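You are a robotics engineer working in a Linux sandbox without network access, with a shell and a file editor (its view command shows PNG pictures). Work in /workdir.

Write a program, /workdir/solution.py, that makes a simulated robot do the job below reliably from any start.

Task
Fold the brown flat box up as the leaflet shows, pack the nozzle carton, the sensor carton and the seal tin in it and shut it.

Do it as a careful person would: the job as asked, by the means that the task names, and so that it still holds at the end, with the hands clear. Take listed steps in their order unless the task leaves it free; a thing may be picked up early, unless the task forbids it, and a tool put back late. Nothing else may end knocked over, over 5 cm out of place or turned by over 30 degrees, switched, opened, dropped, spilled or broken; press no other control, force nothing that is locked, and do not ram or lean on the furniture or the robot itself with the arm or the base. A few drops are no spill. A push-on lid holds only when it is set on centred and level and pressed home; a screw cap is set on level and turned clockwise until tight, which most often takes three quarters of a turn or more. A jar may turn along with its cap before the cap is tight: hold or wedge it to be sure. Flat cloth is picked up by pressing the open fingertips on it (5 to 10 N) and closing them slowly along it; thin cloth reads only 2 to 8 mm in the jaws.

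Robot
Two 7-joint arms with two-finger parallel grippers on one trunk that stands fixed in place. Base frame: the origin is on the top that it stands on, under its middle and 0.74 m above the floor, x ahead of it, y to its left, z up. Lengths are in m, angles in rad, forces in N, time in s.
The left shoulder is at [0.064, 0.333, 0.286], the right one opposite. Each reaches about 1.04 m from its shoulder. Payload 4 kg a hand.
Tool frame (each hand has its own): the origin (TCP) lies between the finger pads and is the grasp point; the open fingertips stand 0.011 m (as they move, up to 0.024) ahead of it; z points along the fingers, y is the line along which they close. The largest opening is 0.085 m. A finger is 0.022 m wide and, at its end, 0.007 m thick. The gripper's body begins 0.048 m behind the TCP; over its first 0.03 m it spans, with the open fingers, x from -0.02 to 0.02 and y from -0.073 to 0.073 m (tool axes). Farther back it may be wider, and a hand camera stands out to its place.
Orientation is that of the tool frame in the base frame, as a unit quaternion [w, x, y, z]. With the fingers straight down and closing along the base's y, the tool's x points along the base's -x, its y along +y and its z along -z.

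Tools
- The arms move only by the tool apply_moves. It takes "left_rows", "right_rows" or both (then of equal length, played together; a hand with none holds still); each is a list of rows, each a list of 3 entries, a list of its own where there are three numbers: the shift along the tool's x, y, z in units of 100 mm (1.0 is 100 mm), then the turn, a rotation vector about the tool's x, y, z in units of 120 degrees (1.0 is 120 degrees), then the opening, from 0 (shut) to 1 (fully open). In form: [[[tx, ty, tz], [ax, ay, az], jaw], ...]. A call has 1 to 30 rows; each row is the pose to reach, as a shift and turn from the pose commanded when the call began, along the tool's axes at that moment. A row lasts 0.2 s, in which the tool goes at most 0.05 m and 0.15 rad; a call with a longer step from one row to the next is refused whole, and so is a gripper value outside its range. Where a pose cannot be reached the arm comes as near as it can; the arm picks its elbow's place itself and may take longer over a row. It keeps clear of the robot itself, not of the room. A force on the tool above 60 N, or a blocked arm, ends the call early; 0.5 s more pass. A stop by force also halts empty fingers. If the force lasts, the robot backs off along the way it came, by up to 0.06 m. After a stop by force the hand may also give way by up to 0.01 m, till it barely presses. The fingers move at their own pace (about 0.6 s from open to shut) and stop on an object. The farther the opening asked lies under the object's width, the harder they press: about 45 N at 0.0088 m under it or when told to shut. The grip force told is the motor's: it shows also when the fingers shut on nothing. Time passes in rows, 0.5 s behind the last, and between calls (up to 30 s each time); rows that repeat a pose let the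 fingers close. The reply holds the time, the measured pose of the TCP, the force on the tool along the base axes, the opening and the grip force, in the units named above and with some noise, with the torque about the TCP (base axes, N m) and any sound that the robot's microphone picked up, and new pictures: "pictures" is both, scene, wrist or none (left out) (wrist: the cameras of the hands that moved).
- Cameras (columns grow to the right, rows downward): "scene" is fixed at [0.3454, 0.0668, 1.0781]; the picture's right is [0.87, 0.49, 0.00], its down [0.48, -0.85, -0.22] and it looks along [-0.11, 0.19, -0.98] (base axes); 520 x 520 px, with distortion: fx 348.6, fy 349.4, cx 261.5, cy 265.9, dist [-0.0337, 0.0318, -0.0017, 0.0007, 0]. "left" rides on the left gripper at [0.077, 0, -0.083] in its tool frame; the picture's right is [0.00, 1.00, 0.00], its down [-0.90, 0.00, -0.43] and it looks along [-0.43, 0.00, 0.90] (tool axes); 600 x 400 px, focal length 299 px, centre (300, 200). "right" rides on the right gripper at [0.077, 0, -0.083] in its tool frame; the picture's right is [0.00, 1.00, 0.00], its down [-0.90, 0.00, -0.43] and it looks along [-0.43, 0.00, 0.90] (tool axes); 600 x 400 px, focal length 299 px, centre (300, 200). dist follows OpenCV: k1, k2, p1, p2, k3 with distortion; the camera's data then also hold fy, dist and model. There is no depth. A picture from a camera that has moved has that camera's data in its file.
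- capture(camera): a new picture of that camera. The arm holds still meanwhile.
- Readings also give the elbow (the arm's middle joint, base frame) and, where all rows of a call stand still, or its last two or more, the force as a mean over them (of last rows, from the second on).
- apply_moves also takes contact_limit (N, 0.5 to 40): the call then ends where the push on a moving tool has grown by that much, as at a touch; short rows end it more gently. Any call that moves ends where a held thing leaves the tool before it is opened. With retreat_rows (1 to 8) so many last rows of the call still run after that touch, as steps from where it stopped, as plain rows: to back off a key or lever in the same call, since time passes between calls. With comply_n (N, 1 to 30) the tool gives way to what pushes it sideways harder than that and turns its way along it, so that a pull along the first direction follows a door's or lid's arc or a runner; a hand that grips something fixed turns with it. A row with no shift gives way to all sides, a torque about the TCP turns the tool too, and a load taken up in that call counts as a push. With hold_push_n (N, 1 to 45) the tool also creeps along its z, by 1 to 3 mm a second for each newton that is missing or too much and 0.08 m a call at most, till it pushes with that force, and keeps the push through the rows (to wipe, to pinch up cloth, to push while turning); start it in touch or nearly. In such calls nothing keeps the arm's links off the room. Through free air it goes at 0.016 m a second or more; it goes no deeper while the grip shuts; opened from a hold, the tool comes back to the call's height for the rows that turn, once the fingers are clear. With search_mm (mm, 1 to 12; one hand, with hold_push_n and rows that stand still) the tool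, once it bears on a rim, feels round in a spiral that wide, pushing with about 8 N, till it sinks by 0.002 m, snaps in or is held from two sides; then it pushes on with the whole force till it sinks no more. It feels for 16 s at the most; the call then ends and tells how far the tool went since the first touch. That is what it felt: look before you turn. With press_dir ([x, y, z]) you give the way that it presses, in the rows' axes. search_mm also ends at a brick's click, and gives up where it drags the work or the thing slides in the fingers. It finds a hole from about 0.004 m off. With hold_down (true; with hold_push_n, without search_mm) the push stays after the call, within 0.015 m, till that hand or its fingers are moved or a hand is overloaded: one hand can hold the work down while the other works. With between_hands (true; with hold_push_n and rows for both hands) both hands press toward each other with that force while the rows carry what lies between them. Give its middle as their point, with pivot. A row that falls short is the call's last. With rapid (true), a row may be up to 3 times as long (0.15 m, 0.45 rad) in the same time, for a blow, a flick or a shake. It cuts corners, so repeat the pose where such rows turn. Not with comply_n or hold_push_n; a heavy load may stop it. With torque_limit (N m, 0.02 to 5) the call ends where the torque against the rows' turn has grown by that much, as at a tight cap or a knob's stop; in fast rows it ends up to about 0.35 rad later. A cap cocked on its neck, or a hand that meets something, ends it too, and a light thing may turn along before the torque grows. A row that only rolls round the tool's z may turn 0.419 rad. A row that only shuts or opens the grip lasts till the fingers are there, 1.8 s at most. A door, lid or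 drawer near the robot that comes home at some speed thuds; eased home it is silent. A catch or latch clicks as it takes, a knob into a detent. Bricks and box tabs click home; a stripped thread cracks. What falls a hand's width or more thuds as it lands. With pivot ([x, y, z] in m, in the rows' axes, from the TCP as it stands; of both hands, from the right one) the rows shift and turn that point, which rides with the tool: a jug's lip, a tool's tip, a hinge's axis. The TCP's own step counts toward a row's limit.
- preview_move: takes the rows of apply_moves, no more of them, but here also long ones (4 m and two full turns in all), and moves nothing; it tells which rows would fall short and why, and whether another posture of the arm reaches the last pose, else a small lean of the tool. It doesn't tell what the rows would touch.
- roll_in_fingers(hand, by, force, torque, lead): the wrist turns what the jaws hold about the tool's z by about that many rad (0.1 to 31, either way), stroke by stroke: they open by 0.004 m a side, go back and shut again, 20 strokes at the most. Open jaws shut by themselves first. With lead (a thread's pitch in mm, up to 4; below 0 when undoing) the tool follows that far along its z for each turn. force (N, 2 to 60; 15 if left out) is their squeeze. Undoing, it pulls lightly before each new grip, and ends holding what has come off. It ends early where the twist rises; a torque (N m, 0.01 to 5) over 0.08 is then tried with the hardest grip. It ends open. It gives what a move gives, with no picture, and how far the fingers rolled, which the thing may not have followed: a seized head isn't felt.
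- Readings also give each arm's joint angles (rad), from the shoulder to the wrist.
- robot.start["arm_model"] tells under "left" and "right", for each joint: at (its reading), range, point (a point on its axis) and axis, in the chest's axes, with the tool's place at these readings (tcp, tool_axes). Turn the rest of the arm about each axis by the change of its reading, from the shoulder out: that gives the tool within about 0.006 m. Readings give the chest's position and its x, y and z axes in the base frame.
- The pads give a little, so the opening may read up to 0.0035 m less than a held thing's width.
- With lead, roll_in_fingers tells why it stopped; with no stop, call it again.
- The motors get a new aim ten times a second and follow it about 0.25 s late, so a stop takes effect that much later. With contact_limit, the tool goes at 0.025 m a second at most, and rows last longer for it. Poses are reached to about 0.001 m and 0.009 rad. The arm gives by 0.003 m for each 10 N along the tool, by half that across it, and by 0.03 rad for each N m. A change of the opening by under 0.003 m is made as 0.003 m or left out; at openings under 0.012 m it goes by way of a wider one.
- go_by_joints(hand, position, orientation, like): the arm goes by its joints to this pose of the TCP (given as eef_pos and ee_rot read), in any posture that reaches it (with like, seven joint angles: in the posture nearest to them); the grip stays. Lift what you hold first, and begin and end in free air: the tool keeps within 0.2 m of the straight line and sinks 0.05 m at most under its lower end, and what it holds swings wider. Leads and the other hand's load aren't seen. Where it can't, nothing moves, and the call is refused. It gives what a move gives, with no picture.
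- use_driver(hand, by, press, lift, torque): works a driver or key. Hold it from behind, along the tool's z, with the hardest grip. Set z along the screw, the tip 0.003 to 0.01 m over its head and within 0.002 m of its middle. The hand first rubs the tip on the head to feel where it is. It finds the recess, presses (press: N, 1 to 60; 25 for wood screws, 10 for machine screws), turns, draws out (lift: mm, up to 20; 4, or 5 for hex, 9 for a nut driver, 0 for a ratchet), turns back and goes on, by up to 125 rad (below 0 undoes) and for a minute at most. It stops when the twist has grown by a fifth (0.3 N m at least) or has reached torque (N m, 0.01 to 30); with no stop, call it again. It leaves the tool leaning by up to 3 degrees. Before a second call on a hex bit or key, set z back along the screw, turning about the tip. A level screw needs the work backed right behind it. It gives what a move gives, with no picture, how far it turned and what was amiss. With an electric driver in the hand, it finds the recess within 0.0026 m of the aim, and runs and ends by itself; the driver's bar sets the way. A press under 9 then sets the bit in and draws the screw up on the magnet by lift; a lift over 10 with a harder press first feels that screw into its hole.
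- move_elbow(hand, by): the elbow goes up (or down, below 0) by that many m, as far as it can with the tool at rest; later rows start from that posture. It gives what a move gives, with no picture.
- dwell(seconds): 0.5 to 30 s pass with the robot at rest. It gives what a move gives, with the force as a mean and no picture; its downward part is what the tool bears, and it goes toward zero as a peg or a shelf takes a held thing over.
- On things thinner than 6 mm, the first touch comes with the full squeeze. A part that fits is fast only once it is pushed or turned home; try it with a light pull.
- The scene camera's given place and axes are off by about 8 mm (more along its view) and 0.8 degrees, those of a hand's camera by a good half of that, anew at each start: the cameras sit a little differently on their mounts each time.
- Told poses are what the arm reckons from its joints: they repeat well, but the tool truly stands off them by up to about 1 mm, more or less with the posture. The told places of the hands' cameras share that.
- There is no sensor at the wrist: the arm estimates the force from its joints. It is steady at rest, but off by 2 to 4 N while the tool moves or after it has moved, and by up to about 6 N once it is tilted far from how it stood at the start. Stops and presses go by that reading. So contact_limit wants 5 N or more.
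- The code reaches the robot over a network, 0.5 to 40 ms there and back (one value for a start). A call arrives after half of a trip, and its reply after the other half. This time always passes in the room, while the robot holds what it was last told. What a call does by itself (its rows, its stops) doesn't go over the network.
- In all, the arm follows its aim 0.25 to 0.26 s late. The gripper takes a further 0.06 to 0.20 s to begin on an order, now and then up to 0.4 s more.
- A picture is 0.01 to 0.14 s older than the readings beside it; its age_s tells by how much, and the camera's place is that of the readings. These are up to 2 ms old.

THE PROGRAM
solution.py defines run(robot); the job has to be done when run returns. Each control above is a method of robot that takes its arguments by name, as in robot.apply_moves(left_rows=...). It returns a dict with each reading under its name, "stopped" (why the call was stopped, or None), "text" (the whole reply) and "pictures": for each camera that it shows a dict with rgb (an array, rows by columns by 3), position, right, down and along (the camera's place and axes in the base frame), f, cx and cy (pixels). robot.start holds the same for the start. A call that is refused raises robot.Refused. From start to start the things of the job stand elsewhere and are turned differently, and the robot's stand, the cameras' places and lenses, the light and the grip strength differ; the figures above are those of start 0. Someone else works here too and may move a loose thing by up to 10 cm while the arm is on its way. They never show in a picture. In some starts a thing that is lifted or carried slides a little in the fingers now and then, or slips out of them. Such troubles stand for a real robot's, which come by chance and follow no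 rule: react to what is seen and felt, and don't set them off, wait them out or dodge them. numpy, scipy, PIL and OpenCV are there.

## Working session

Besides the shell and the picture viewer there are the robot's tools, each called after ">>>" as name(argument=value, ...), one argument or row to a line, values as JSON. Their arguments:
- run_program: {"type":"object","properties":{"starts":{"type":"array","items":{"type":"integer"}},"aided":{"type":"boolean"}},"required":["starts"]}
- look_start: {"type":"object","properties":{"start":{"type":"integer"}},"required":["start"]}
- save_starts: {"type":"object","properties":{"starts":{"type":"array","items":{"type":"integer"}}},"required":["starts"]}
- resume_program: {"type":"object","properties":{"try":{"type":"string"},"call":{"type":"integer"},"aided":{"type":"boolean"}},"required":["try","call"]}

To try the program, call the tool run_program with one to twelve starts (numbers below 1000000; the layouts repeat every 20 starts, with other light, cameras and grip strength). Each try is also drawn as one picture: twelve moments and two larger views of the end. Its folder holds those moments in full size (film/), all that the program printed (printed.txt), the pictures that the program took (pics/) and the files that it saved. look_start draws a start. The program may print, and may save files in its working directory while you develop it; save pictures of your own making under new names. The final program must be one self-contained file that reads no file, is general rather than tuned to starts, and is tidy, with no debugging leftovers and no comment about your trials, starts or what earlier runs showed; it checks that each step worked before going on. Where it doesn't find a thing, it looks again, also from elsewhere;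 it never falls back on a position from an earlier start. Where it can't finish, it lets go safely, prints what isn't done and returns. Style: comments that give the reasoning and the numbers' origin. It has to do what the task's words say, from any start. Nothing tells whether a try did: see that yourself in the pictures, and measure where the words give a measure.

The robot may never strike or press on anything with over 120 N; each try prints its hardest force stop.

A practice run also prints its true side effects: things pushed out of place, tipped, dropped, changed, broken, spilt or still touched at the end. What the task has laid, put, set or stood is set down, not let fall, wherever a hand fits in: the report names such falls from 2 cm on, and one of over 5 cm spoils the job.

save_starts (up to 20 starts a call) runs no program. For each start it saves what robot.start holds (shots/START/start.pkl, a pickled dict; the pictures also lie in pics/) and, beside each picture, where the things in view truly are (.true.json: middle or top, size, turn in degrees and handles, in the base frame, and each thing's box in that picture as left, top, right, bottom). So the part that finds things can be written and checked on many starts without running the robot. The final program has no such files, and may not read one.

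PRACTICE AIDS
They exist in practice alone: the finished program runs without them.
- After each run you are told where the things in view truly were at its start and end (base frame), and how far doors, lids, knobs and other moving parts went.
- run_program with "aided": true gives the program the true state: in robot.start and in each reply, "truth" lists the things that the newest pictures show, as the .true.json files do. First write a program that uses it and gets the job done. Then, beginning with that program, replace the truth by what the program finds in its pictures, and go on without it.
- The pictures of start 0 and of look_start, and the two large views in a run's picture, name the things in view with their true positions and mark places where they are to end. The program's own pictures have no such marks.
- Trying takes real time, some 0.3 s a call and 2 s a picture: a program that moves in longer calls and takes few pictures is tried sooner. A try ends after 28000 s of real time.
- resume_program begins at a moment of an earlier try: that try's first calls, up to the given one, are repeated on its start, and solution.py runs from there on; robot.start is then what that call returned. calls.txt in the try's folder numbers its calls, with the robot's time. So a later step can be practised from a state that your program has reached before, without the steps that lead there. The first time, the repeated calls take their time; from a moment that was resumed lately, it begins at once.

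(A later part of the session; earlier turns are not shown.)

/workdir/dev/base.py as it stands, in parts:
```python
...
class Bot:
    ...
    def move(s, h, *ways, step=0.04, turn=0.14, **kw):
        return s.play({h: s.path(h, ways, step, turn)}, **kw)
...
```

View /tmp/a.png

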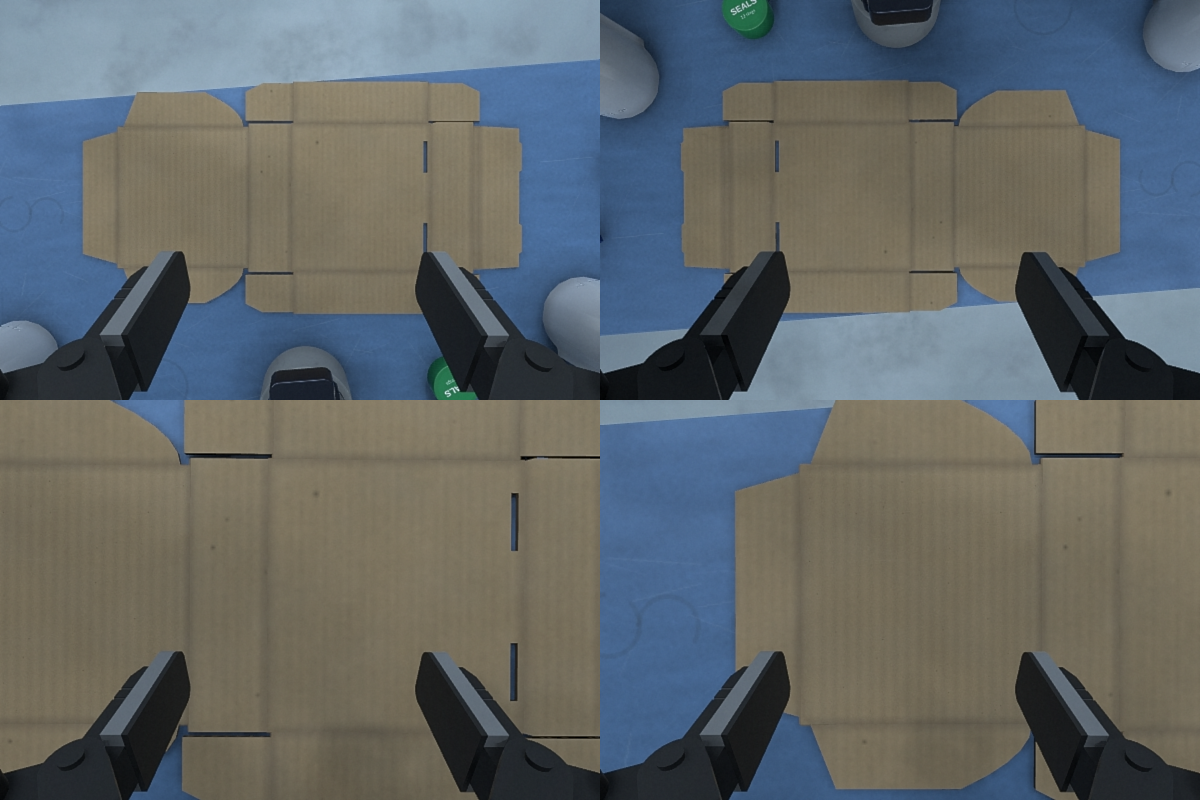

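>>> run_program(
  starts=[9,14],
  aided=true,
)

```text
start 9: the program ran to its end; ended at 81 s after 53 calls; force stops 3, the hardest at 60 N; side effects: none; picture: runs/017_start9/film.png
truly, at the start (base frame, m): brown flat box middle [0.153, -0.007, 0.002], turned -173.0 degrees; nozzle carton middle [0.187, 0.333, 0.01], turned -164.0 degrees; brown flat box inside top [0.153, -0.009, 0.003], turned -173.0 degrees; sensor carton middle [0.31, -0.507, 0.01], turned 53.0 degrees; seal tin middle [0.104, 0.237, 0.01], turned -148.0 degrees; leaflet middle [0.439, 0.006, 0.133], turned -87.0 degrees; brown flat box left back ear middle [0.275, -0.099, 0.002], turned to 0.0 degrees (shut 90.0, open 0.0); brown flat box left lid wing middle [0.277, -0.205, 0.002], turned to 0.0 degrees (shut 90.0, open 0.0); brown flat box left side middle [0.264, 0.006, 0.002], turned to 0.0 degrees (shut 90.0, open 0.0); brown flat box left front ear middle [0.251, 0.112, 0.002], turned to -0.0 degrees (shut 90.0, open 0.0); brown flat box lid middle [0.177, -0.213, 0.002], turned to 0.0 degrees (shut 90.0, open 0.0); brown flat box back wall middle [0.165, -0.113, 0.002], turned to -0.0 degrees (shut 90.0, open 0.0); brown flat box lid flap middle [0.188, -0.309, 0.002], turned to 0.0 degrees (shut 90.0, open 0.0)
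truly, at the end (base frame, m): brown flat box middle [0.153, 0.009, 0.002], turned -173.0 degrees; nozzle carton middle [0.187, 0.333, 0.01], turned -164.0 degrees; brown flat box inside top [0.153, 0.008, 0.003], turned -173.0 degrees; seal tin middle [0.108, 0.267, 0.01], turned -154.0 degrees; brown flat box back wall middle [0.166, -0.096, 0.002], turned to 0.0 degrees (shut 90.0, open 0.0); brown flat box front wall middle [0.139, 0.115, 0.002], turned to 0.1 degrees (shut 90.0, open 0.0); brown flat box right side middle [0.042, -0.005, 0.002], turned to 0.8 degrees (shut 90.0, open 0.0); brown flat box left side middle [0.263, 0.023, 0.002], turned to 0.5 degrees (shut 90.0, open 0.0); brown flat box wall top middle [0.135, 0.142, 0.002], turned to 0.1 degrees (shut 90.0, open 0.0); brown flat box right back ear middle [0.056, -0.11, 0.002], turned to 0.7 degrees (shut 90.0, open 0.0); brown flat box left back ear middle [0.276, -0.081, 0.002], turned to 0.5 degrees (shut 90.0, open 0.0); brown flat box right front ear middle [0.029, 0.102, 0.002], turned to 0.4 degrees (shut 90.0, open 0.0); brown flat box left front ear middle [0.249, 0.13, 0.002], turned to 0.3 degrees (shut 90.0, open 0.0); brown flat box inner wall middle [0.132, 0.169, 0.002], turned to 0.0 degrees (shut 90.0, open 0.0); brown flat box lid middle [0.179, -0.196, 0.002], turned to -0.1 degrees (shut 90.0, open 0.0); brown flat box right lid wing middle [0.079, -0.212, 0.002], turned to 0.0 degrees (shut 90.0, open 0.0)
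truly, parts that move: brown flat box left back ear turns from 90 (shut) to 0 (open) degrees: 0 at the start, 0 to 0.5 on the way, 0.5 at the end; brown flat box left lid wing turns from 90 (shut) to 0 (open) degrees: 0 at the start, 0 to 0 on the way, 0 at the end; brown flat box left side turns from 90 (shut) to 0 (open) degrees: 0 at the start, 0 to 0.5 on the way, 0.5 at the end; brown flat box left front ear turns from 90 (shut) to 0 (open) degrees: -0 at the start, -0 to 0.4 on the way, 0.3 at the end; brown flat box lid turns from 90 (shut) to 0 (open) degrees: 0 at the start, -0.3 to 0 on the way, -0.1 at the end; brown flat box back wall turns from 90 (shut) to 0 (open) degrees: -0 at the start, -0 to 0.3 on the way, 0 at the end; brown flat box lid flap turns from 90 (shut) to 0 (open) degrees: 0 at the start, 0 to 0 on the way, 0 at the end; brown flat box front wall turns from 90 (shut) to 0 (open) degrees: -0 at the start, -0 to 0.3 on the way, 0.1 at the end
   reach right margin 0.78 wrist 0.341 q [ 0.81  0.2  -0.56  1.97  0.13  1.    2.28]
gap 0.085 depth 0.008 step 0.01 F [-0.4 -2.4 18. ] [-0.6 -8.3 18. ] moved [0.003 0.046 0.   ] of 0.06 turn 0.2 of 0 True
   STOPPED 20.8 stopped in row 6 (right hand): the force on the tool passed its limit at 60 N (the readings are from after the stop); the commanded pose is now the me
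gap 0.085 depth 0.013 step 0.01 F [-1.6 -6.6 29.6] [-1.  -0.4  2.1] moved [-0.003 -0.021  0.   ] of -0.06 turn -0.2 of 0 True
gap 0 depth 0.008 step 0.01 F [-0.8 -4.5 20.6] [-0.6 -8.4 22.2] moved [0.001 0.043 0.   ] of 0.06 turn 0.3 of 0 True
gap 0 depth 0.013 step 0.01 F [-1.5 -7.1 30.3] [-1.1  8.3 27.9] moved [ 0.   -0.04  0.  ] of -0.06 turn 0.2 of 0 True
   STOPPED 41.4 stopped in row 2 (right hand): the force on the tool passed its limit at 60 N (the readings are from after the stop); the commanded pose is now the me
gap 0 depth 0.013 step 0.04 F [-1.5 -6.2 32.3] [-0.8 -0.9  1.1] moved [0.    0.008 0.   ] of 0.06 turn -0.0 of 0 True
   STOPPED 50.2 stopped in row 14 (right hand): the force on the tool passed its limit at 60 N (the readings are from after the stop); the commanded pose is now the m
gap 0 depth 0.013 step 0.003 F [-2.4 -6.2 30.5] [-0.6  0.2  0.3] moved [ 0.    -0.019  0.   ] of -0.06 turn 0.3 of 0 True
   STOPPED 58.5 stopped in row 2 (right hand): the held thing left the tool; the commanded pose is now the measured one
gap 0.085 depth 0.013 step 0.01 F [-1.3 -6.3 33.7] [-0.9 -1.3 26.2] moved [ 0.    -0.001  0.   ] of 0.0 turn 0.0 of 10 True
gap 0.085 depth 0.013 step 0.01 F [-2.3 -5.9 31.9] [ 5.1 -3.4 25. ] moved [-0.001  0.     0.   ] of -0.0 turn 0.0 of -10 True
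gap 0 depth 0.013 step 0.01 F [-1.7 -5.2 31.1] [-0.6 -2.6 30.1] moved [0. 0. 0.] of 0.0 turn 0.0 of 10 True
gap 0 depth 0.013 step 0.01 F [-2.  -5.8 31. ] [-0.8 -5.7 30.8] moved [0. 0. 0.] of -0.0 turn 0.0 of -10 True

start 14: the program crashed; ended at 18 s after 10 calls; force stops 9, the hardest at 93 N; side effects: kit box on the floor; kit nozzles on the floor; kit box leaflet is still touched; picture: runs/017_start14/film.png
truly, at the start (base frame, m): brown flat box middle [0.183, -0.018, 0.002], turned 172.0 degrees; nozzle carton middle [0.024, 0.158, 0.01], turned 94.0 degrees; brown flat box inside top [0.183, -0.02, 0.003], turned 172.0 degrees; sensor carton middle [0.224, -0.489, 0.01], turned -11.0 degrees; seal tin middle [0.172, 0.24, 0.01], turned -79.0 degrees; leaflet middle [0.452, -0.242, 0.133], turned -101.0 degrees; brown flat box left front ear middle [0.308, 0.073, 0.002], turned to -0.0 degrees (shut 90.0, open 0.0); brown flat box left side middle [0.293, -0.033, 0.002], turned to 0.0 degrees (shut 90.0, open 0.0); brown flat box left lid wing middle [0.254, -0.24, 0.002], turned to 0.0 degrees (shut 90.0, open 0.0); brown flat box left back ear middle [0.278, -0.138, 0.002], turned to 0.0 degrees (shut 90.0, open 0.0); brown flat box inner wall middle [0.205, 0.142, 0.002], turned to 0.0 degrees (shut 90.0, open 0.0); brown flat box wall top middle [0.201, 0.115, 0.002], turned to -0.0 degrees (shut 90.0, open 0.0); brown flat box front wall middle [0.197, 0.087, 0.002], turned to -0.0 degrees (shut 90.0, open 0.0)
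truly, at the end (base frame, m): brown flat box middle [-0.326, -0.004, -0.738], turned -18.0 degrees; nozzle carton middle [-0.168, 0.212, -0.73], turned -166.0 degrees; brown flat box inside top [-0.327, -0.006, -0.74], turned -18.0 degrees; sensor carton middle [0.224, -0.489, 0.01], turned -11.0 degrees; seal tin middle [0.172, 0.24, 0.01], turned -79.0 degrees; leaflet middle [0.154, -0.147, 0.133], turned -40.0 degrees; end guide middle [0.225, 0.75, 0.009], turned -93.0 degrees
truly, parts that move: brown flat box left front ear turns from 90 (shut) to 0 (open) degrees: -0 at the start, -0 to 0.1 on the way, 0.1 at the end; brown flat box left side turns from 90 (shut) to 0 (open) degrees: 0 at the start, -0.5 to 0 on the way, -0.5 at the end; brown flat box left lid wing turns from 90 (shut) to 0 (open) degrees: 0 at the start, -0.6 to 0 on the way, -0.6 at the end; brown flat box left back ear turns from 90 (shut) to 0 (open) degrees: 0 at the start, 0 to 0.1 on the way, 0.1 at the end; brown flat box inner wall turns from 90 (shut) to 0 (open) degrees: 0 at the start, 0 to 0 on the way, 0 at the end; brown flat box wall top turns from 90 (shut) to 0 (open) degrees: -0 at the start, -0 to 0.1 on the way, 0.1 at the end; brown flat box front wall turns from 90 (shut) to 0 (open) degrees: -0 at the start, -0 to -0 on the way, -0 at the end; brown flat box back wall turns from 90 (shut) to 0 (open) degrees: 0 at the start, 0 to 0 on the way, 0 at the end
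   reach right margin 0.82 wrist 0.340 q [ 0.42  0.26 -0.95  1.97  0.25  1.03  2.23]
   STOPPED 9.0 stopped in row 4 (right hand): the force on the tool passed its limit at 60 N (the readings are from after the stop); the commanded pose is now the me
   STOPPED 9.9 stopped in row 2 (right hand): the force on the tool passed its limit at 62 N (the readings are from after the stop); the commanded pose is now the me
   STOPPED 10.8 stopped in row 2 (right hand): the force on the tool passed its limit at 71 N (the readings are from after the stop); the commanded pose is now the me
   STOPPED 13.2 stopped in row 10 (right hand): the force on the tool passed its limit at 64 N (the readings are from after the stop); the commanded pose is now the m
   STOPPED 14.4 stopped in row 4 (right hand): the force on the tool passed its limit at 78 N (the readings are from after the stop); the commanded pose is now the me
   STOPPED 15.4 stopped in row 2 (right hand): the force on the tool passed its limit at 66 N (the readings are from after the stop); the commanded pose is now the me
gap 0.085 depth 0.008 step 0.01 F [-0.8 -0.6 -1.8] [ 0.2 -0.1 -1. ] moved [-0.297 -0.027  0.   ] of 0.06 turn -340.7 of 0 True
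   !! 16.5 heard: thud, thud
   STOPPED 16.5 stopped in row 4 (right hand): the force on the tool passed its limit at 93 N (the readings are from after the stop); the commanded pose is now the me
   !! 18.0 right hand out of reach, approached as far as the arm can: row 4 (row 4: the arm would meet the robot's body; short by 0.037 m and 0.0 rad)
   STOPPED 18.0 stopped in row 4 (right hand): the force on the tool passed its limit at 70 N (the readings are from after the stop); the commanded pose is now the me
Traceback (most recent call last):
  File "solution.py", line 170, in run
    b.move(h, (p + Z * 0.003,), (None,))
    ~~~~~~^^^^^^^^^^^^^^^^^^^^^^^^^^^^^^
  File "solution.py", line 93, in move
    return s.play({h: s.path(h, ways, step, turn)}, **kw)
           ~~~~~~^^^^^^^^^^^^^^^^^^^^^^^^^^^^^^^^^^^^^^^^
  File "solution.py", line 88, in play
    if 'out of reach' in s.last['text'] and s.strict: raise RuntimeError('short')
                                                      ^^^^^^^^^^^^^^^^^^^^^^^^^^^
RuntimeError: short
```

View /workdir/runs/017_start14/film.png

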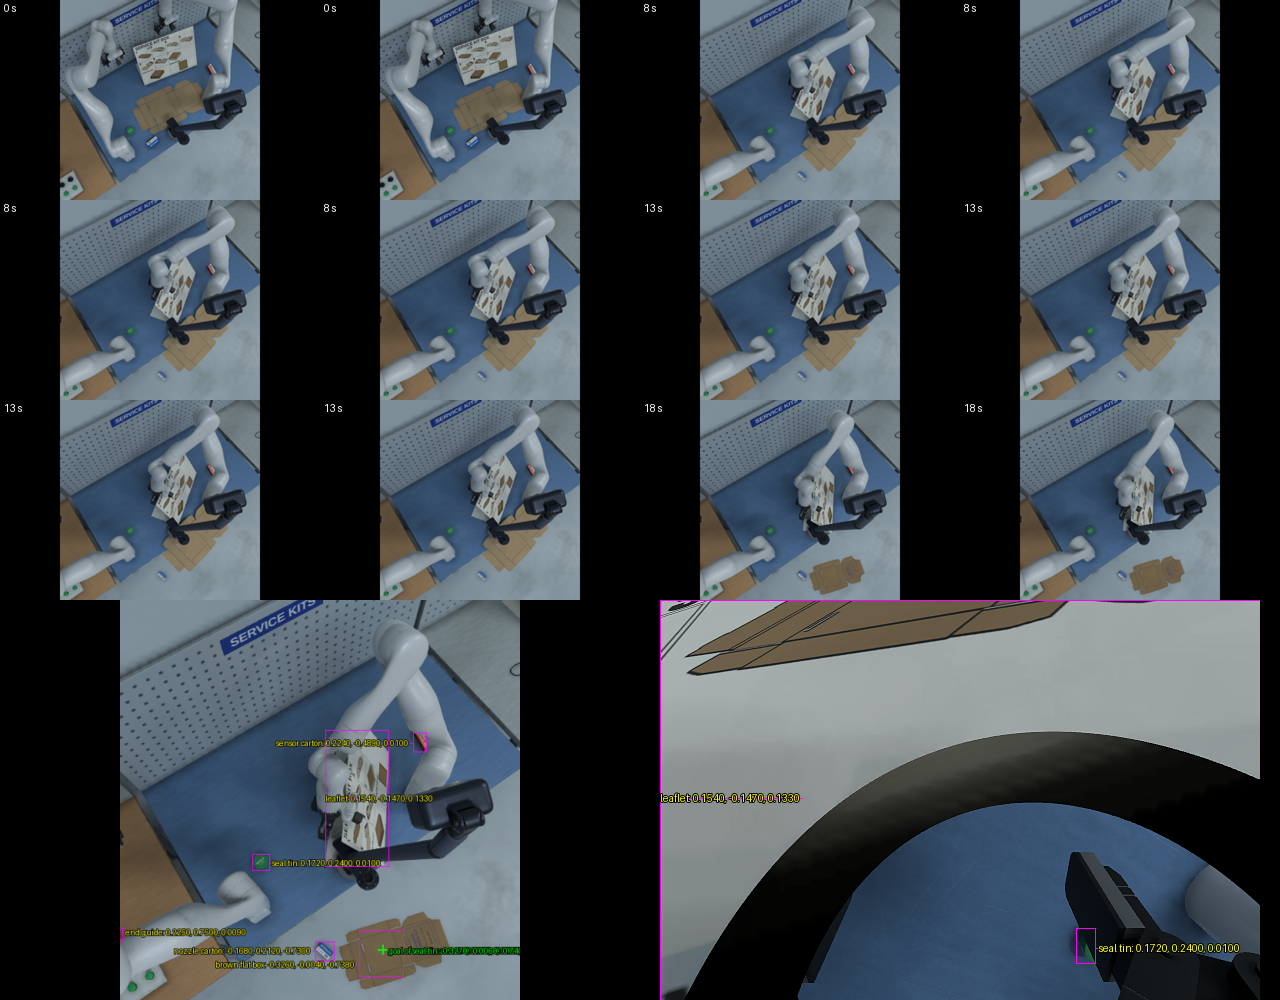

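```bash
cd /workdir && python3 - <<'E'
import pickle,numpy as np
for s in range(20):
    S=pickle.load(open(f'shots/{s}/start.pkl','rb'))
    print(s,S['left_eef_pos'],S['right_eef_pos'],np.round(S['left_joint angles'],1),np.round(S['right_joint angles'],1))
E
```

```text
0 [0.3948, 0.4227, 0.3197] [0.3766, 0.0048, 0.2349] [ 0.9  0.2  1.4  1.7 -0.2  1.4 -2.6] [ 0.8  0.4 -0.   1.6  0.   1.2  2.3]
1 [0.3753, -0.0265, 0.2428] [0.415, -0.626, 0.2688] [ 0.8  0.4 -0.1  1.5  0.   1.2  2.3] [-0.6  0.4  0.2  1.5 -0.1  1.3 -2.4]
2 [0.5957, 0.0217, 0.2462] [0.4661, -0.379, 0.27] [ 0.4  0.8 -0.3  0.8  0.2  1.5  2.5] [ 0.6  0.4  1.   1.7 -0.3  1.3 -2.7]
3 [0.5419, -0.0362, 0.3211] [0.4478, -0.5616, 0.2433] [ 0.6  0.8 -0.2  0.7  0.1  1.7  2.4] [-0.2  0.4  0.5  1.6 -0.2  1.2 -2.4]
4 [0.466, 0.5, 0.2638] [0.3751, 0.0292, 0.294] [ 0.1  0.4  0.7  1.6 -0.3  1.3 -2.5] [ 0.9  0.4  0.1  1.4 -0.   1.4  2.3]
5 [0.4031, 0.4805, 0.341] [0.3759, 0.0125, 0.2688] [-0.   0.2  0.5  1.6 -0.1  1.4 -2.6] [ 0.8  0.4  0.   1.5 -0.   1.3  2.3]
6 [0.3834, 0.5275, 0.3421] [0.376, 0.0169, 0.2879] [-0.2  0.2  0.4  1.6 -0.1  1.4 -2.5] [ 0.8  0.4 -0.   1.4  0.   1.3  2.3]
7 [0.3747, -0.0321, 0.3087] [0.3679, -0.5076, 0.3375] [ 0.9  0.4  0.1  1.3 -0.   1.4  2.3] [-0.   0.1  0.5  1.7 -0.1  1.4 -2.5]
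8 [0.5359, 0.0929, 0.2917] [0.4432, -0.3148, 0.2836] [ 0.2  0.6 -0.6  1.1  0.3  1.5  2.5] [-0.9  0.7 -1.6  1.7  0.7  1.5  2.3]
9 [0.4764, 0.261, 0.3112] [0.4392, -0.1371, 0.3314] [-0.4  0.4 -0.8  1.5  0.3  1.4  2.7] [-0.   0.4 -0.7  1.4  0.2  1.4  2.5]
10 [0.3728, -0.0534, 0.2586] [0.3934, -0.4888, 0.2948] [ 0.9  0.5  0.1  1.4 -0.   1.3  2.3] [ 0.1  0.2  0.7  1.7 -0.1  1.3 -2.5]
11 [0.3901, 0.5421, 0.3212] [0.3761, 0.0079, 0.312] [-0.1  0.2  0.5  1.6 -0.1  1.4 -2.4] [ 0.8  0.4 -0.   1.4  0.   1.4  2.3]
12 [0.3754, -0.0121, 0.2708] [0.4695, -0.5073, 0.2709] [ 0.8  0.4 -0.1  1.5  0.   1.3  2.3] [ 0.   0.4  0.7  1.6 -0.3  1.3 -2.5]
13 [0.4525, 0.3004, 0.2625] [0.3717, -0.0552, 0.2959] [-0.8  0.6 -1.4  1.7  0.6  1.4  2.4] [ 0.6  0.3 -0.2  1.6  0.   1.3  2.4]
14 [0.5354, 0.0935, 0.2414] [0.5472, -0.2901, 0.2606] [ 0.2  0.6 -0.5  1.3  0.3  1.3  2.5] [-0.5  0.7 -1.   1.4  0.5  1.4  2.6]
15 [0.4143, 0.4701, 0.2734] [0.3758, 0.013, 0.3404] [ 0.2  0.2  0.7  1.8 -0.2  1.2 -2.6] [ 0.9  0.4  0.   1.3 -0.   1.5  2.3]
16 [0.4546, 0.0687, 0.236] [0.5326, -0.3538, 0.2632] [ 0.3  0.5 -0.4  1.5  0.2  1.2  2.4] [ 0.5  0.6  1.   1.5 -0.5  1.4 -2.7]
17 [0.4274, 0.4586, 0.3112] [0.3729, -0.0483, 0.3007] [ 0.1  0.2  0.5  1.6 -0.1  1.3 -2.7] [ 0.6  0.3 -0.2  1.5  0.1  1.3  2.4]
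18 [0.4221, 0.5888, 0.263] [0.3727, 0.0512, 0.3365] [-0.4  0.4  0.4  1.6 -0.1  1.2 -2.4] [ 0.9  0.4  0.1  1.2 -0.   1.5  2.3]
19 [0.4679, 0.5894, 0.2496] [0.3746, 0.0374, 0.3236] [-0.3  0.5  0.4  1.5 -0.2  1.2 -2.4] [ 0.9  0.4  0.1  1.3 -0.   1.5  2.3]
```

```bash
cd /workdir
python3 - <<'E'
import pickle,numpy as np,cv2
P=pickle.load(open('runs/016_start2/pics.pkl','rb'))
T={t['name']:t for p in P for t in p[1]}
for n,t in T.items():
    if 'pivot' in t: print(n,t['pivot'],t['centre'],t.get('handles'))
yaw=np.radians(-4.45); c=np.array([0.2183,-0.0822,0])
R=np.array([[np.cos(yaw),-np.sin(yaw),0],[np.sin(yaw),np.cos(yaw),0],[0,0,1]])
for n,t in T.items():
    if 'pivot' in t: print(n,(R.T@(t['pivot']-c)).round(4),(R.T@(t['centre']-c)).round(4),[(R.T@(h-c)).round(4) for h in t.get('handles',[])])
ys=np.arange(-0.21,0.35,0.0004); xs=np.arange(-0.15,0.15,0.0004)
Y,X=np.meshgrid(ys,xs)
W=np.stack([X,Y,0*X+0.003],-1)@R.T+c
outs=[]
for k in (0,1):
    cam=P[k][0]; d=W-cam['position']; z=d@cam['along']
    u=(d@cam['right']/z*299+300-0.5).astype('f4'); v=(d@cam['down']/z*299+200-0.5).astype('f4')
    im=cv2.remap(cam['rgb'][...,::-1].copy(),u,v,cv2.INTER_CUBIC)
    for y in np.arange(-0.2,0.35,0.02):
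        a=int((y+0.21)/0.0004); im[:8,a]=255; cv2.putText(im,'%d'%round(y*1000),(a-12,22),0,0.4,(255,255,255))
    for x in np.arange(-0.14,0.15,0.02):
        a=int((x+0.15)/0.0004); im[a,:8]=255; cv2.putText(im,'%d'%round(x*1000),(10,a+4),0,0.4,(255,255,255))
    outs.append(im)
cv2.imwrite('/tmp/a.png',np.vstack(outs))
E
```

```text
brown flat box back wall [0.225, -0.001, 0.002] [0.227, 0.024, 0.002] None
brown flat box left back ear [0.113, 0.005, 0.002] [0.116, 0.032, 0.002] [[0.127, 0.052, 0.002]]
brown flat box left side [0.132, -0.075, 0.002] [0.108, -0.073, 0.002] None
brown flat box lid [0.228, 0.048, 0.002] [0.234, 0.125, 0.002] None
brown flat box right back ear [0.336, -0.013, 0.002] [0.337, 0.015, 0.002] [[0.335, 0.036, 0.002]]
brown flat box left lid wing [0.153, 0.131, 0.002] [0.134, 0.136, 0.002] [[0.121, 0.148, 0.002]]
brown flat box right side [0.305, -0.089, 0.002] [0.329, -0.091, 0.002] None
brown flat box front wall [0.212, -0.163, 0.002] [0.21, -0.188, 0.002] None
brown flat box left front ear [0.101, -0.151, 0.002] [0.099, -0.18, 0.002] [[0.107, -0.204, 0.002]]
brown flat box right lid wing [0.316, 0.118, 0.002] [0.335, 0.12, 0.002] [[0.35, 0.13, 0.002]]
brown flat box wall top [0.208, -0.212, 0.002] [0.208, -0.216, 0.002] None
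brown flat box right front ear [0.324, -0.169, 0.002] [0.321, -0.198, 0.002] [[0.315, -0.22, 0.002]]
brown flat box lid flap [0.24, 0.201, 0.002] [0.242, 0.221, 0.002] [[0.243, 0.234, 0.002]]
brown flat box back wall [0.0004 0.0815 0.002 ] [0.0004 0.1066 0.002 ] []
brown flat box left back ear [-0.1117  0.0788  0.002 ] [-0.1109  0.1059  0.002 ] [array([-0.1014,  0.1267,  0.002 ])]
brown flat box left side [-0.0866  0.0005  0.002 ] [-0.1107  0.0006  0.002 ] []
brown flat box lid [-0.0004  0.1306  0.002 ] [-0.0004  0.2078  0.002 ] []
brown flat box right back ear [0.112  0.0781 0.002 ] [0.1108 0.1061 0.002 ] [array([0.1072, 0.1269, 0.002 ])]
brown flat box left lid wing [-0.0816  0.2075  0.002 ] [-0.101  0.211  0.002] [array([-0.1149,  0.222 ,  0.002 ])]
brown flat box right side [ 0.087  -0.0001  0.002 ] [ 0.111  -0.0002  0.002 ] []
brown flat box front wall [-0.    -0.081  0.002] [-1.000e-04 -1.061e-01  2.000e-03] []
brown flat box left front ear [-0.1116 -0.0777  0.002 ] [-0.1114 -0.1068  0.002 ] [array([-0.1015, -0.1301,  0.002 ])]
brown flat box right lid wing [0.0819 0.2072 0.002 ] [0.1007 0.2106 0.002 ] [array([0.1148, 0.2218, 0.002 ])]
brown flat box wall top [-0.0002 -0.1302  0.002 ] [ 1.000e-04 -1.342e-01  2.000e-03] []
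brown flat box right front ear [ 0.1121 -0.0783  0.002 ] [ 0.1114 -0.1075  0.002 ] [array([ 0.1071, -0.1299,  0.002 ])]
brown flat box lid flap [-0.0003  0.284   0.002 ] [1.000e-04 3.041e-01 2.000e-03] [array([1.000e-04, 3.172e-01, 2.000e-03])]
```

View /tmp/a.png

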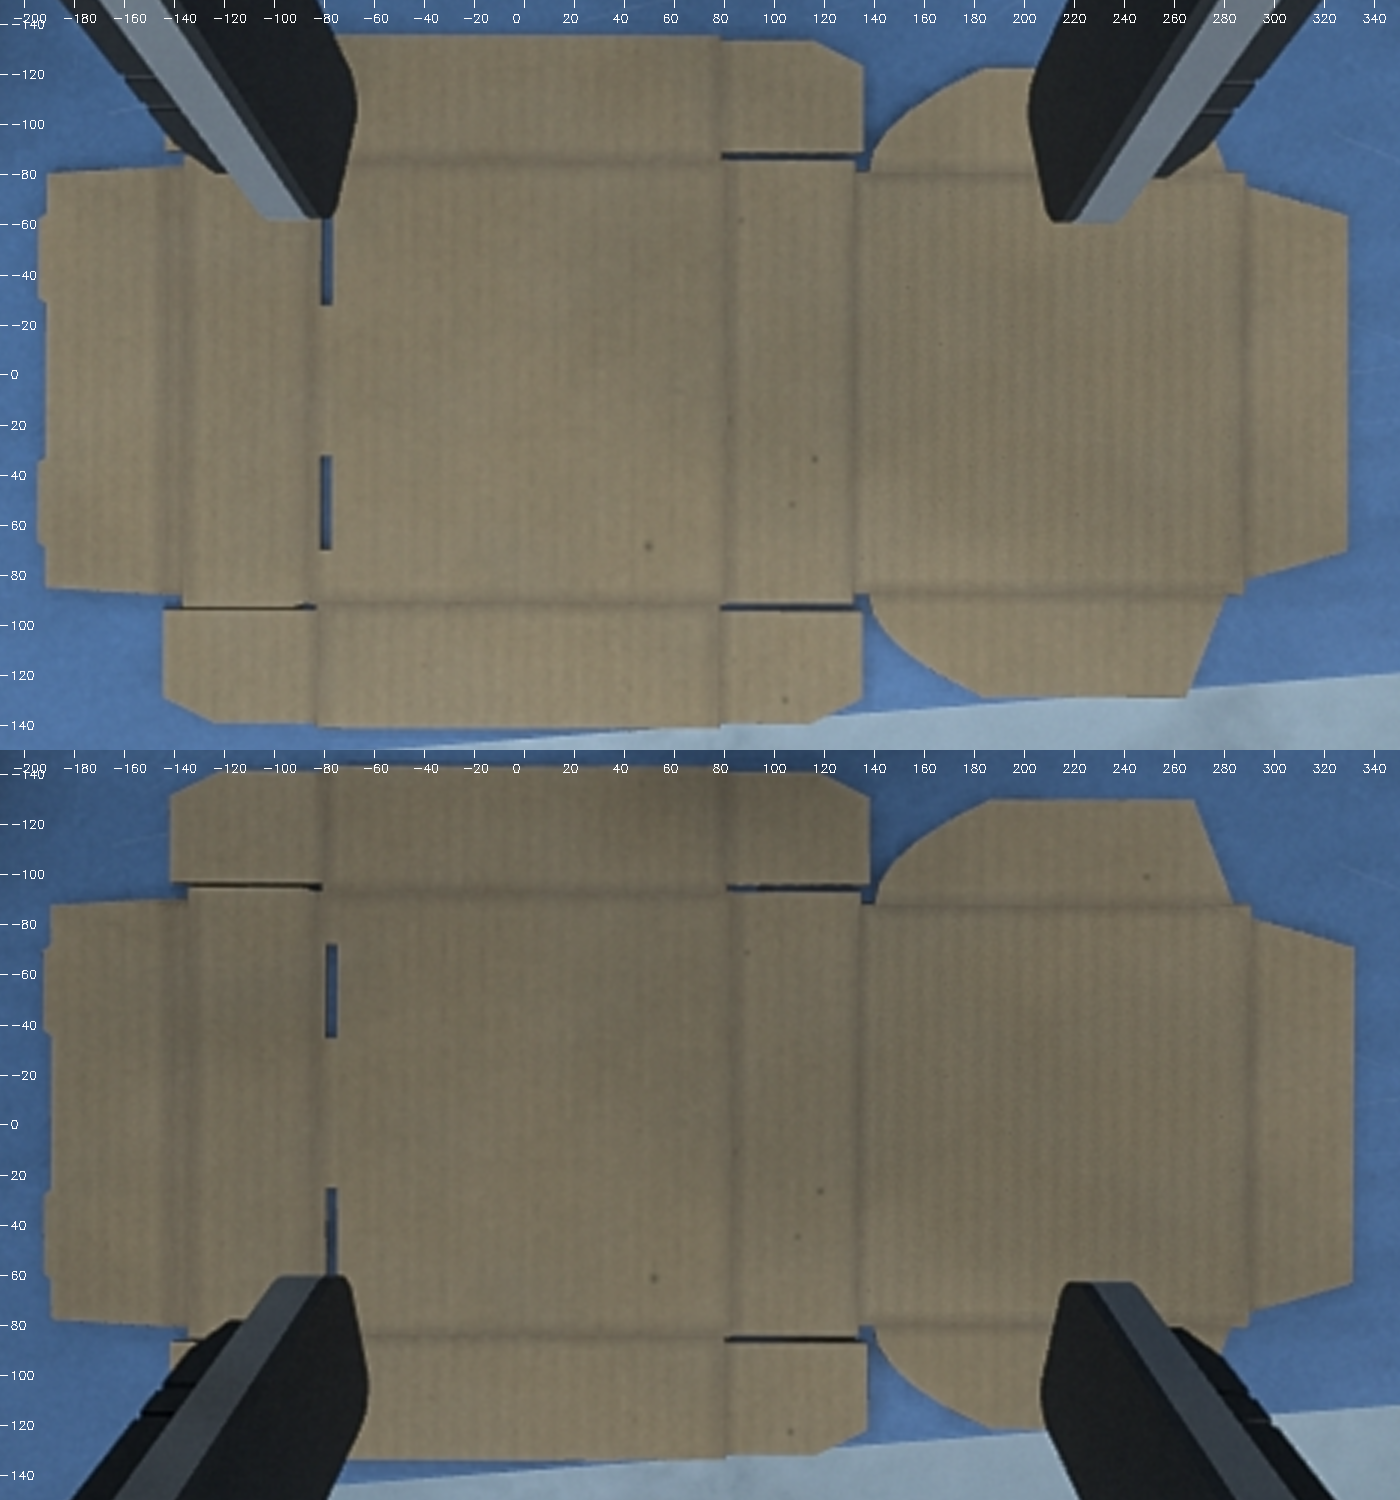

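```bash
mkdir -p /workdir/src && cd /workdir/src && cat > a_geometry.py <<'E'
import re
from collections import namedtuple
from itertools import product

import cv2
import numpy as np
from scipy.optimize import least_squares
from scipy.spatial import cKDTree
from scipy.spatial.transform import Rotation

rad = np.radians
X, Y, Z = np.eye(3)


class Snag(Exception):
    """A step did not go as planned; the hands back off and it is tried again."""


class GiveUp(Exception):
    """The job cannot be finished."""


def unit(v):
    v = np.asarray(v, float)
    return v / np.maximum(np.linalg.norm(v, axis=-1, keepdims=True), 1e-12)


def rot(vector):
    return cv2.Rodrigues(np.asarray(vector, float))[0]


def rot_vector(R):
    return Rotation.from_matrix(R).as_rotvec()


def wrap(angle):
    return (angle + np.pi) % (2 * np.pi) - np.pi


def heading(angle):
    return np.array([np.cos(angle), np.sin(angle), 0.0])


def placed(place, points):
    """Points given in the frame of a thing that lies at place = (x, y, yaw)."""
    return np.asarray(points) @ rot(Z * place[2]).T + [place[0], place[1], 0]


def unplaced(place, points):
    return (np.asarray(points) - [place[0], place[1], 0]) @ rot(Z * place[2])


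def downward(camera_side, lean_x=0.0, lean_y=0.0):
    """Fingers down, the tool's x along camera_side, the wrist leant toward its x and y (degrees)."""
    x = unit(camera_side)
    return np.column_stack([x, np.cross(-Z, x), -Z]) @ rot(-Y * rad(lean_x)) @ rot(X * rad(lean_y))


# ---------------------------------------------------------------------------------------------
# The blank. Its frame has the origin under the middle of the base, +y toward the lid. The
# outline and the creases are measured from straight-down pictures of the flat blank.
# ---------------------------------------------------------------------------------------------

CARD = 0.003  # thickness; the creases turn about its middle
Panel = namedtuple("Panel", "parent crease outward outline")


def _panels():
    def mirrored(half):
        return half + [(-x, y) for x, y in half[::-1]]

    def panel(parent, crease, outward, outline, side=1):
        flip = np.array([side, 1, 1])
        points = np.array([(x, y, 0) for x, y in outline[::side]]) / 1000 * flip + Z * CARD / 2
        return Panel(parent, np.array([*crease, 0]) / 1000 * flip + Z * CARD / 2, outward * flip, points)

    # In mm, each outline counter-clockwise.
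    panels = {
        "base": panel(None, (0, 0), Y, mirrored([(86.5, -81.5), (86.5, 81.5)])),
        "front": panel("base", (0, -81.5), -Y, mirrored([(87.7, -130.7), (87.7, -81.5)])),
        "top": panel("front", (0, -130.7), -Y, mirrored([(84, -137.3), (84, -130.7)])),
        "inner": panel("top", (0, -137.3), -Y, mirrored(
            [(30.5, -186.4), (31, -189.4), (63.5, -189.4), (64, -186.4), (80.6, -186.4), (83.6, -137.3)])),
        "back": panel("base", (0, 81.5), Y, mirrored([(86.5, 81.5), (86.5, 130.7)])),
        "lid": panel("back", (0, 130.7), Y, mirrored([(83, 130.7), (83, 283.7)])),
        "flap": panel("lid", (0, 283.7), Y, mirrored([(77.5, 283.7), (66, 324.3)])),
    }
    for side, tag in ((1, "+"), (-1, "-")):
        panels["side" + tag] = panel(
            "base", (86.5, 0), X, [(86.5, -78), (135.7, -78), (135.7, 78), (86.5, 78)], side)
        panels["front ear" + tag] = panel(
            "side" + tag, (112, -78), -Y, [(89.5, -140.3), (124, -140.3), (134, -121), (134, -78), (89.5, -78)], side)
        panels["back ear" + tag] = panel(
            "side" + tag, (112, 78), Y, [(90, 78), (134, 78), (134, 114.5), (124.3, 133.6), (90, 133.6)], side)
        panels["wing" + tag] = panel(
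            "lid", (82, 207), X,
            [(82, 136), (95.3, 141), (111, 157.6), (123.3, 181), (123.3, 260.6), (82, 275.5)], side)
    return panels


PANELS = _panels()
SIGN = {"+": 1, "-": -1}


def panel_frames(angles):
    """For each panel the turn and shift that take it from the flat blank to the given folds (degrees)."""
    frames = {}
    for name, panel in PANELS.items():
        if panel.parent is None:
            frames[name] = np.eye(3), np.zeros(3)
            continue
        R, t = frames[panel.parent]
        fold = rot(np.cross(panel.outward, Z) * rad(angles.get(name, 0)))
        frames[name] = R @ fold, R @ (panel.crease - fold @ panel.crease) + t
    return frames


def along_outline(outline, spacing):
    """Evenly spread points on a closed outline, and the direction of the outline at each."""
    points, directions = [], []
    for a, b in zip(outline, np.roll(outline, -1, axis=0)):
        count = max(1, round(np.linalg.norm(b - a) / spacing))
        points += [a + (b - a) * (i + 0.5) / count for i in range(count)]
        directions += [unit(b - a)] * count
    return np.array(points), np.array(directions)


RIMS = {name: np.vstack([along_outline(panel.outline, 0.012)[0], panel.outline]) for name, panel in PANELS.items()}


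def card_points(angles, without=()):
    """Points on the rims of all panels, in the box's frame."""
    return np.vstack([RIMS[name] @ R.T + t for name, (R, t) in panel_frames(angles).items() if name not in without])


def raised(points):
    return points[points[:, 2] > 0.008]


# ---------------------------------------------------------------------------------------------
# The robot
# ---------------------------------------------------------------------------------------------

HANDS = ("left", "right")
OTHER = {"left": "right", "right": "left"}
SHOULDER = {"left": np.array([0.06, 0.33, 0.286]), "right": np.array([0.06, -0.33, 0.286])}
WRIST = 0.3095  # from the arm model: the wrist's axes cross this far behind the TCP
OPEN = 0.085
PAD = 0.011  # half a finger's width
FINGER = 0.007  # its thickness at the end
HIGH = 0.32  # TCP height for travel: the fingertips pass over the leaflet's top (0.265)


def tip(gap):
    """How far the fingertips stand ahead of the TCP: they swing on 57 mm links, from 0.011 to 0.024."""
    sine = gap / 2 / 0.05715 - 0.1028
    return 0.024 + 0.05715 * (np.sqrt(1 - sine ** 2) - 0.9947)


def tool_balls(gap):
    """The hand, its camera and the arm up to the wrist as balls (x, y, z, radius) in the tool frame."""
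    half, end = gap / 2, tip(gap)
    balls = [(0, 0, -0.075, 0.040), (0, 0, -0.115, 0.043), (0.077, 0, -0.088, 0.031), (0.05, 0, -0.118, 0.028)]
    balls += [(0, 0, -back, 0.049) for back in (0.165, 0.215, 0.265, WRIST)]
    for s in (-1, 1):
        balls += [(0, s * (half + 0.002), end - 0.010, 0.011), (0, s * (half + 0.005), end - 0.030, 0.013),
                  (0, s * (half + 0.014), end - 0.053, 0.018), (0, s * (0.043 + 0.12 * gap), -0.062, 0.022),
                  (0.058, s * 0.02, -0.155, 0.033)]
    return np.array(balls)


def to_polar(hand, p, R):
    """A pose as the arm sees it: bearing and reach of the wrist, height, lean, and roll from the bearing."""
    wrist = p - WRIST * R[:, 2] - SHOULDER[hand]
    bearing = np.arctan2(wrist[1], wrist[0])
    local = rot(-Z * bearing) @ R
    lean = unit(np.cross(-Z, local[:, 2])) * np.arccos(np.clip(-local[2, 2], -1, 1))
    x = rot(-lean) @ local[:, 0]
    return np.array([bearing, np.hypot(wrist[0], wrist[1]), p[2], lean[0], lean[1], np.arctan2(x[1], x[0])])


def from_polar(hand, polar):
    bearing, reach, height, lean_x, lean_y, roll = polar
    R = rot(Z * bearing) @ rot([lean_x, lean_y, 0]) @ downward(heading(roll))
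    p = SHOULDER[hand] + reach * heading(bearing) + WRIST * R[:, 2]
    return np.array([p[0], p[1], height]), R


class Arms:
    """Moves the hands through poses in the base frame, keeping track of what each was last told."""

    def __init__(self, robot):
        self.robot = robot
        self.reading = robot.start
        self.p, self.R, self.gap = {}, {}, {}
        self.sounds = ""
        for hand in HANDS:
            self.p[hand], self.R[hand] = self.measured(hand)
            self.gap[hand] = min(OPEN, self.reading[hand + "_finger_gap"])

    def measured(self, hand):
        w, x, y, z = self.reading[hand + "_ee_rot"]
        return np.array(self.reading[hand + "_eef_pos"], float), Rotation.from_quat([x, y, z, w]).as_matrix()

    def force(self, hand):
        return np.array(self.reading[hand + "_contact_force"], float)

    def opening(self, hand):
        return self.reading[hand + "_finger_gap"]

    def rows(self, hand, poses):
        p0, R0 = self.p[hand], self.R[hand]
        return [[(R0.T @ (p - p0) / 0.1).tolist(), (rot_vector(R0.T @ R) / rad(120)).tolist(), float(gap / OPEN)]
                for p, R, gap in poses]

    def play(self, hand, poses, carrying=False, **options):
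        """Goes through (p, R, gap) poses, one a row. Returns False if a contact limit ended the move."""
        while poses:
            batch, poses = poses[:30], poses[30:]
            self.reading = self.robot.apply_moves(**{hand + "_rows": self.rows(hand, batch)}, **options)
            self.p[hand], self.R[hand], self.gap[hand] = batch[-1]
            text, stopped = self.reading["text"], self.reading["stopped"]
            self.sounds += " ".join(re.findall(r"heard: (.*)", text))
            if not stopped and "out of reach" not in text:
                continue
            self.p[hand], self.R[hand] = self.measured(hand)
            row = re.search(r"row (\d+)", stopped or text)
            done = min(int(row.group(1)), len(batch)) if row else len(batch)
            self.gap[hand] = batch[done - 1][2]
            if stopped and "left the tool" in stopped and not carrying:
                # Card that was only pressed on counts as held; leaving it is meant.
                rest = batch[done - 1:] + poses
                poses = self.line(hand, *rest[0], step=0.02) + rest[1:]
            elif stopped and "contact_limit" in options and "passed its limit" not in stopped:
                return False
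            else:
                raise Snag(stopped or f"the {hand} hand did not reach its pose")
        return True

    def line(self, hand, p, R=None, gap=None, step=0.04, start=None):
        """Poses on a straight line, within the 0.05 m and 0.15 rad that a row may go."""
        p0, R0, gap0 = start or (self.p[hand], self.R[hand], self.gap[hand])
        turn = rot_vector(R0.T @ (R0 if R is None else R))
        count = max(1, int(np.ceil(max(np.linalg.norm(p - p0) / step, np.linalg.norm(turn) / min(0.13, 5 * step)))))
        return [(p0 + (p - p0) * f, R0 @ rot(turn * f), gap0 if gap is None else gap)
                for f in np.arange(1, count + 1) / count]

    def go(self, hand, p, R=None, gap=None, step=0.04, **options):
        return self.play(hand, self.line(hand, np.asarray(p, float), R, gap, step), **options)

    def follow(self, hand, ways, R, **options):
        """Goes through (point, gap, step) ways with the tool's orientation fixed."""
        poses = []
        for p, gap, step in ways:
            poses += self.line(hand, p, R, gap, step, poses[-1] if poses else None)
        return self.play(hand, poses, **options)

    def grip(self, hand, gap):
        self.play(hand, [(self.p[hand], self.R[hand], gap)])

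    def rise(self, hand, **options):
        p = self.p[hand]
        if p[2] < HIGH - 0.002:
            self.follow(hand, [(np.array([p[0], p[1], min(HIGH, p[2] + 0.03)]), None, 0.015),
                               (np.array([p[0], p[1], HIGH]), None, 0.045)], None, **options)

    def swing(self, hand, p, R, gap=None, **options):
        """Travels round the arm's own base, never rolling the camera past the shoulder, where the last joint ends."""
        a, b = to_polar(hand, self.p[hand], self.R[hand]), to_polar(hand, p, R)
        gap = self.gap[hand] if gap is None else gap
        fine = [from_polar(hand, a + (b - a) * f) for f in np.linspace(0, 1, 21)]
        worst = max(max(np.linalg.norm(p1 - p0) / 0.045, np.linalg.norm(rot_vector(R0.T @ R1)) / 0.135)
                    for (p0, R0), (p1, R1) in zip(fine, fine[1:]))
        count = max(1, int(np.ceil(worst * 20)))
        self.play(hand, [(*from_polar(hand, a + (b - a) * i / count), gap) for i in range(1, count + 1)], **options)

    def park(self, hand):
        """Up, and out to the arm's own side."""
        self.rise(hand)
        roll = np.clip(to_polar(hand, self.p[hand], self.R[hand])[5], -2, 2)
        self.swing(hand, *from_polar(hand, [rad(30) * np.sign(SHOULDER[hand][1]), 0.33, HIGH, 0, 0, roll]))

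    def elbow_up(self, hand):
        """Takes the plain posture, with the whole arm in one upright plane."""
        polar = to_polar(hand, self.p[hand], self.R[hand])
        side = np.sign(SHOULDER[hand][1])
        x, y, z, w = Rotation.from_matrix(self.R[hand]).as_quat()
        like = [-side * polar[0], 0.1, 0, 1.7, 0, 1.3, -side * polar[5]]
        self.reading = self.robot.go_by_joints(hand=hand, position=self.p[hand].tolist(),
                                               orientation=[float(v) for v in (w, x, y, z)],
                                               like=[float(v) for v in like])
E
cd /workdir && python3 - <<'E'
exec(open('src/a_geometry.py').read())
import sys
ns={}; exec(open('dev/base.py').read(),ns)
for h in HANDS:
  for pol in ([0.3,0.35,0.3,0,0,1.0],[-0.5,0.4,0.1,0.1,-0.2,-2.0]):
    p,R=from_polar(h,pol); print(to_polar(h,p,R).round(3))
    q,E=ns['postures'](h,p[None],R[None]); print(h,pol,q[10,0].round(2))
print(downward(X,20,0).round(2)); print(downward(X,0,20).round(2))
for n,p in PANELS.items():
    o=p.outline; print(n, np.sum(o[:,0]*np.roll(o[:,1],-1)-o[:,1]*np.roll(o[:,0],-1))>0,end='; ')
print(card_points({n:90 for n in PANELS}).min(0),card_points({n:90 for n in PANELS}).max(0), len(card_points({})))
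E
```

```text
[ 0.3   0.35  0.3   0.   -0.    1.  ]
left [0.3, 0.35, 0.3, 0, 0, 1.0] [-0.3   0.12  0.    1.76 -0.    1.27 -1.  ]
[-0.5  0.4  0.1  0.1 -0.2 -2. ]
left [-0.5, 0.4, 0.1, 0.1, -0.2, -2.0] [ 0.5   0.52 -0.    1.97  0.22  0.46  1.81]
[ 0.3   0.35  0.3   0.   -0.    1.  ]
right [0.3, 0.35, 0.3, 0, 0, 1.0] [ 0.3   0.12 -0.    1.76  0.    1.27  1.  ]
[-0.5  0.4  0.1  0.1 -0.2 -2. ]
right [-0.5, 0.4, 0.1, 0.1, -0.2, -2.0] [-0.5   0.52  0.    1.97 -0.22  0.46 -1.81]
[[ 0.94  0.   -0.34]
 [ 0.   -1.    0.  ]
 [-0.34  0.   -0.94]]
[[ 1.    0.    0.  ]
 [ 0.   -0.94  0.34]
 [ 0.   -0.34 -0.94]]
base True; front True; top True; inner True; back True; lid True; flap True; side+ True; front ear+ True; back ear+ True; wing+ True; side- True; front ear- True; back ear- True; wing- True; [-0.0877 -0.0815 -0.0014] [0.0877 0.0815 0.0507] 555
```

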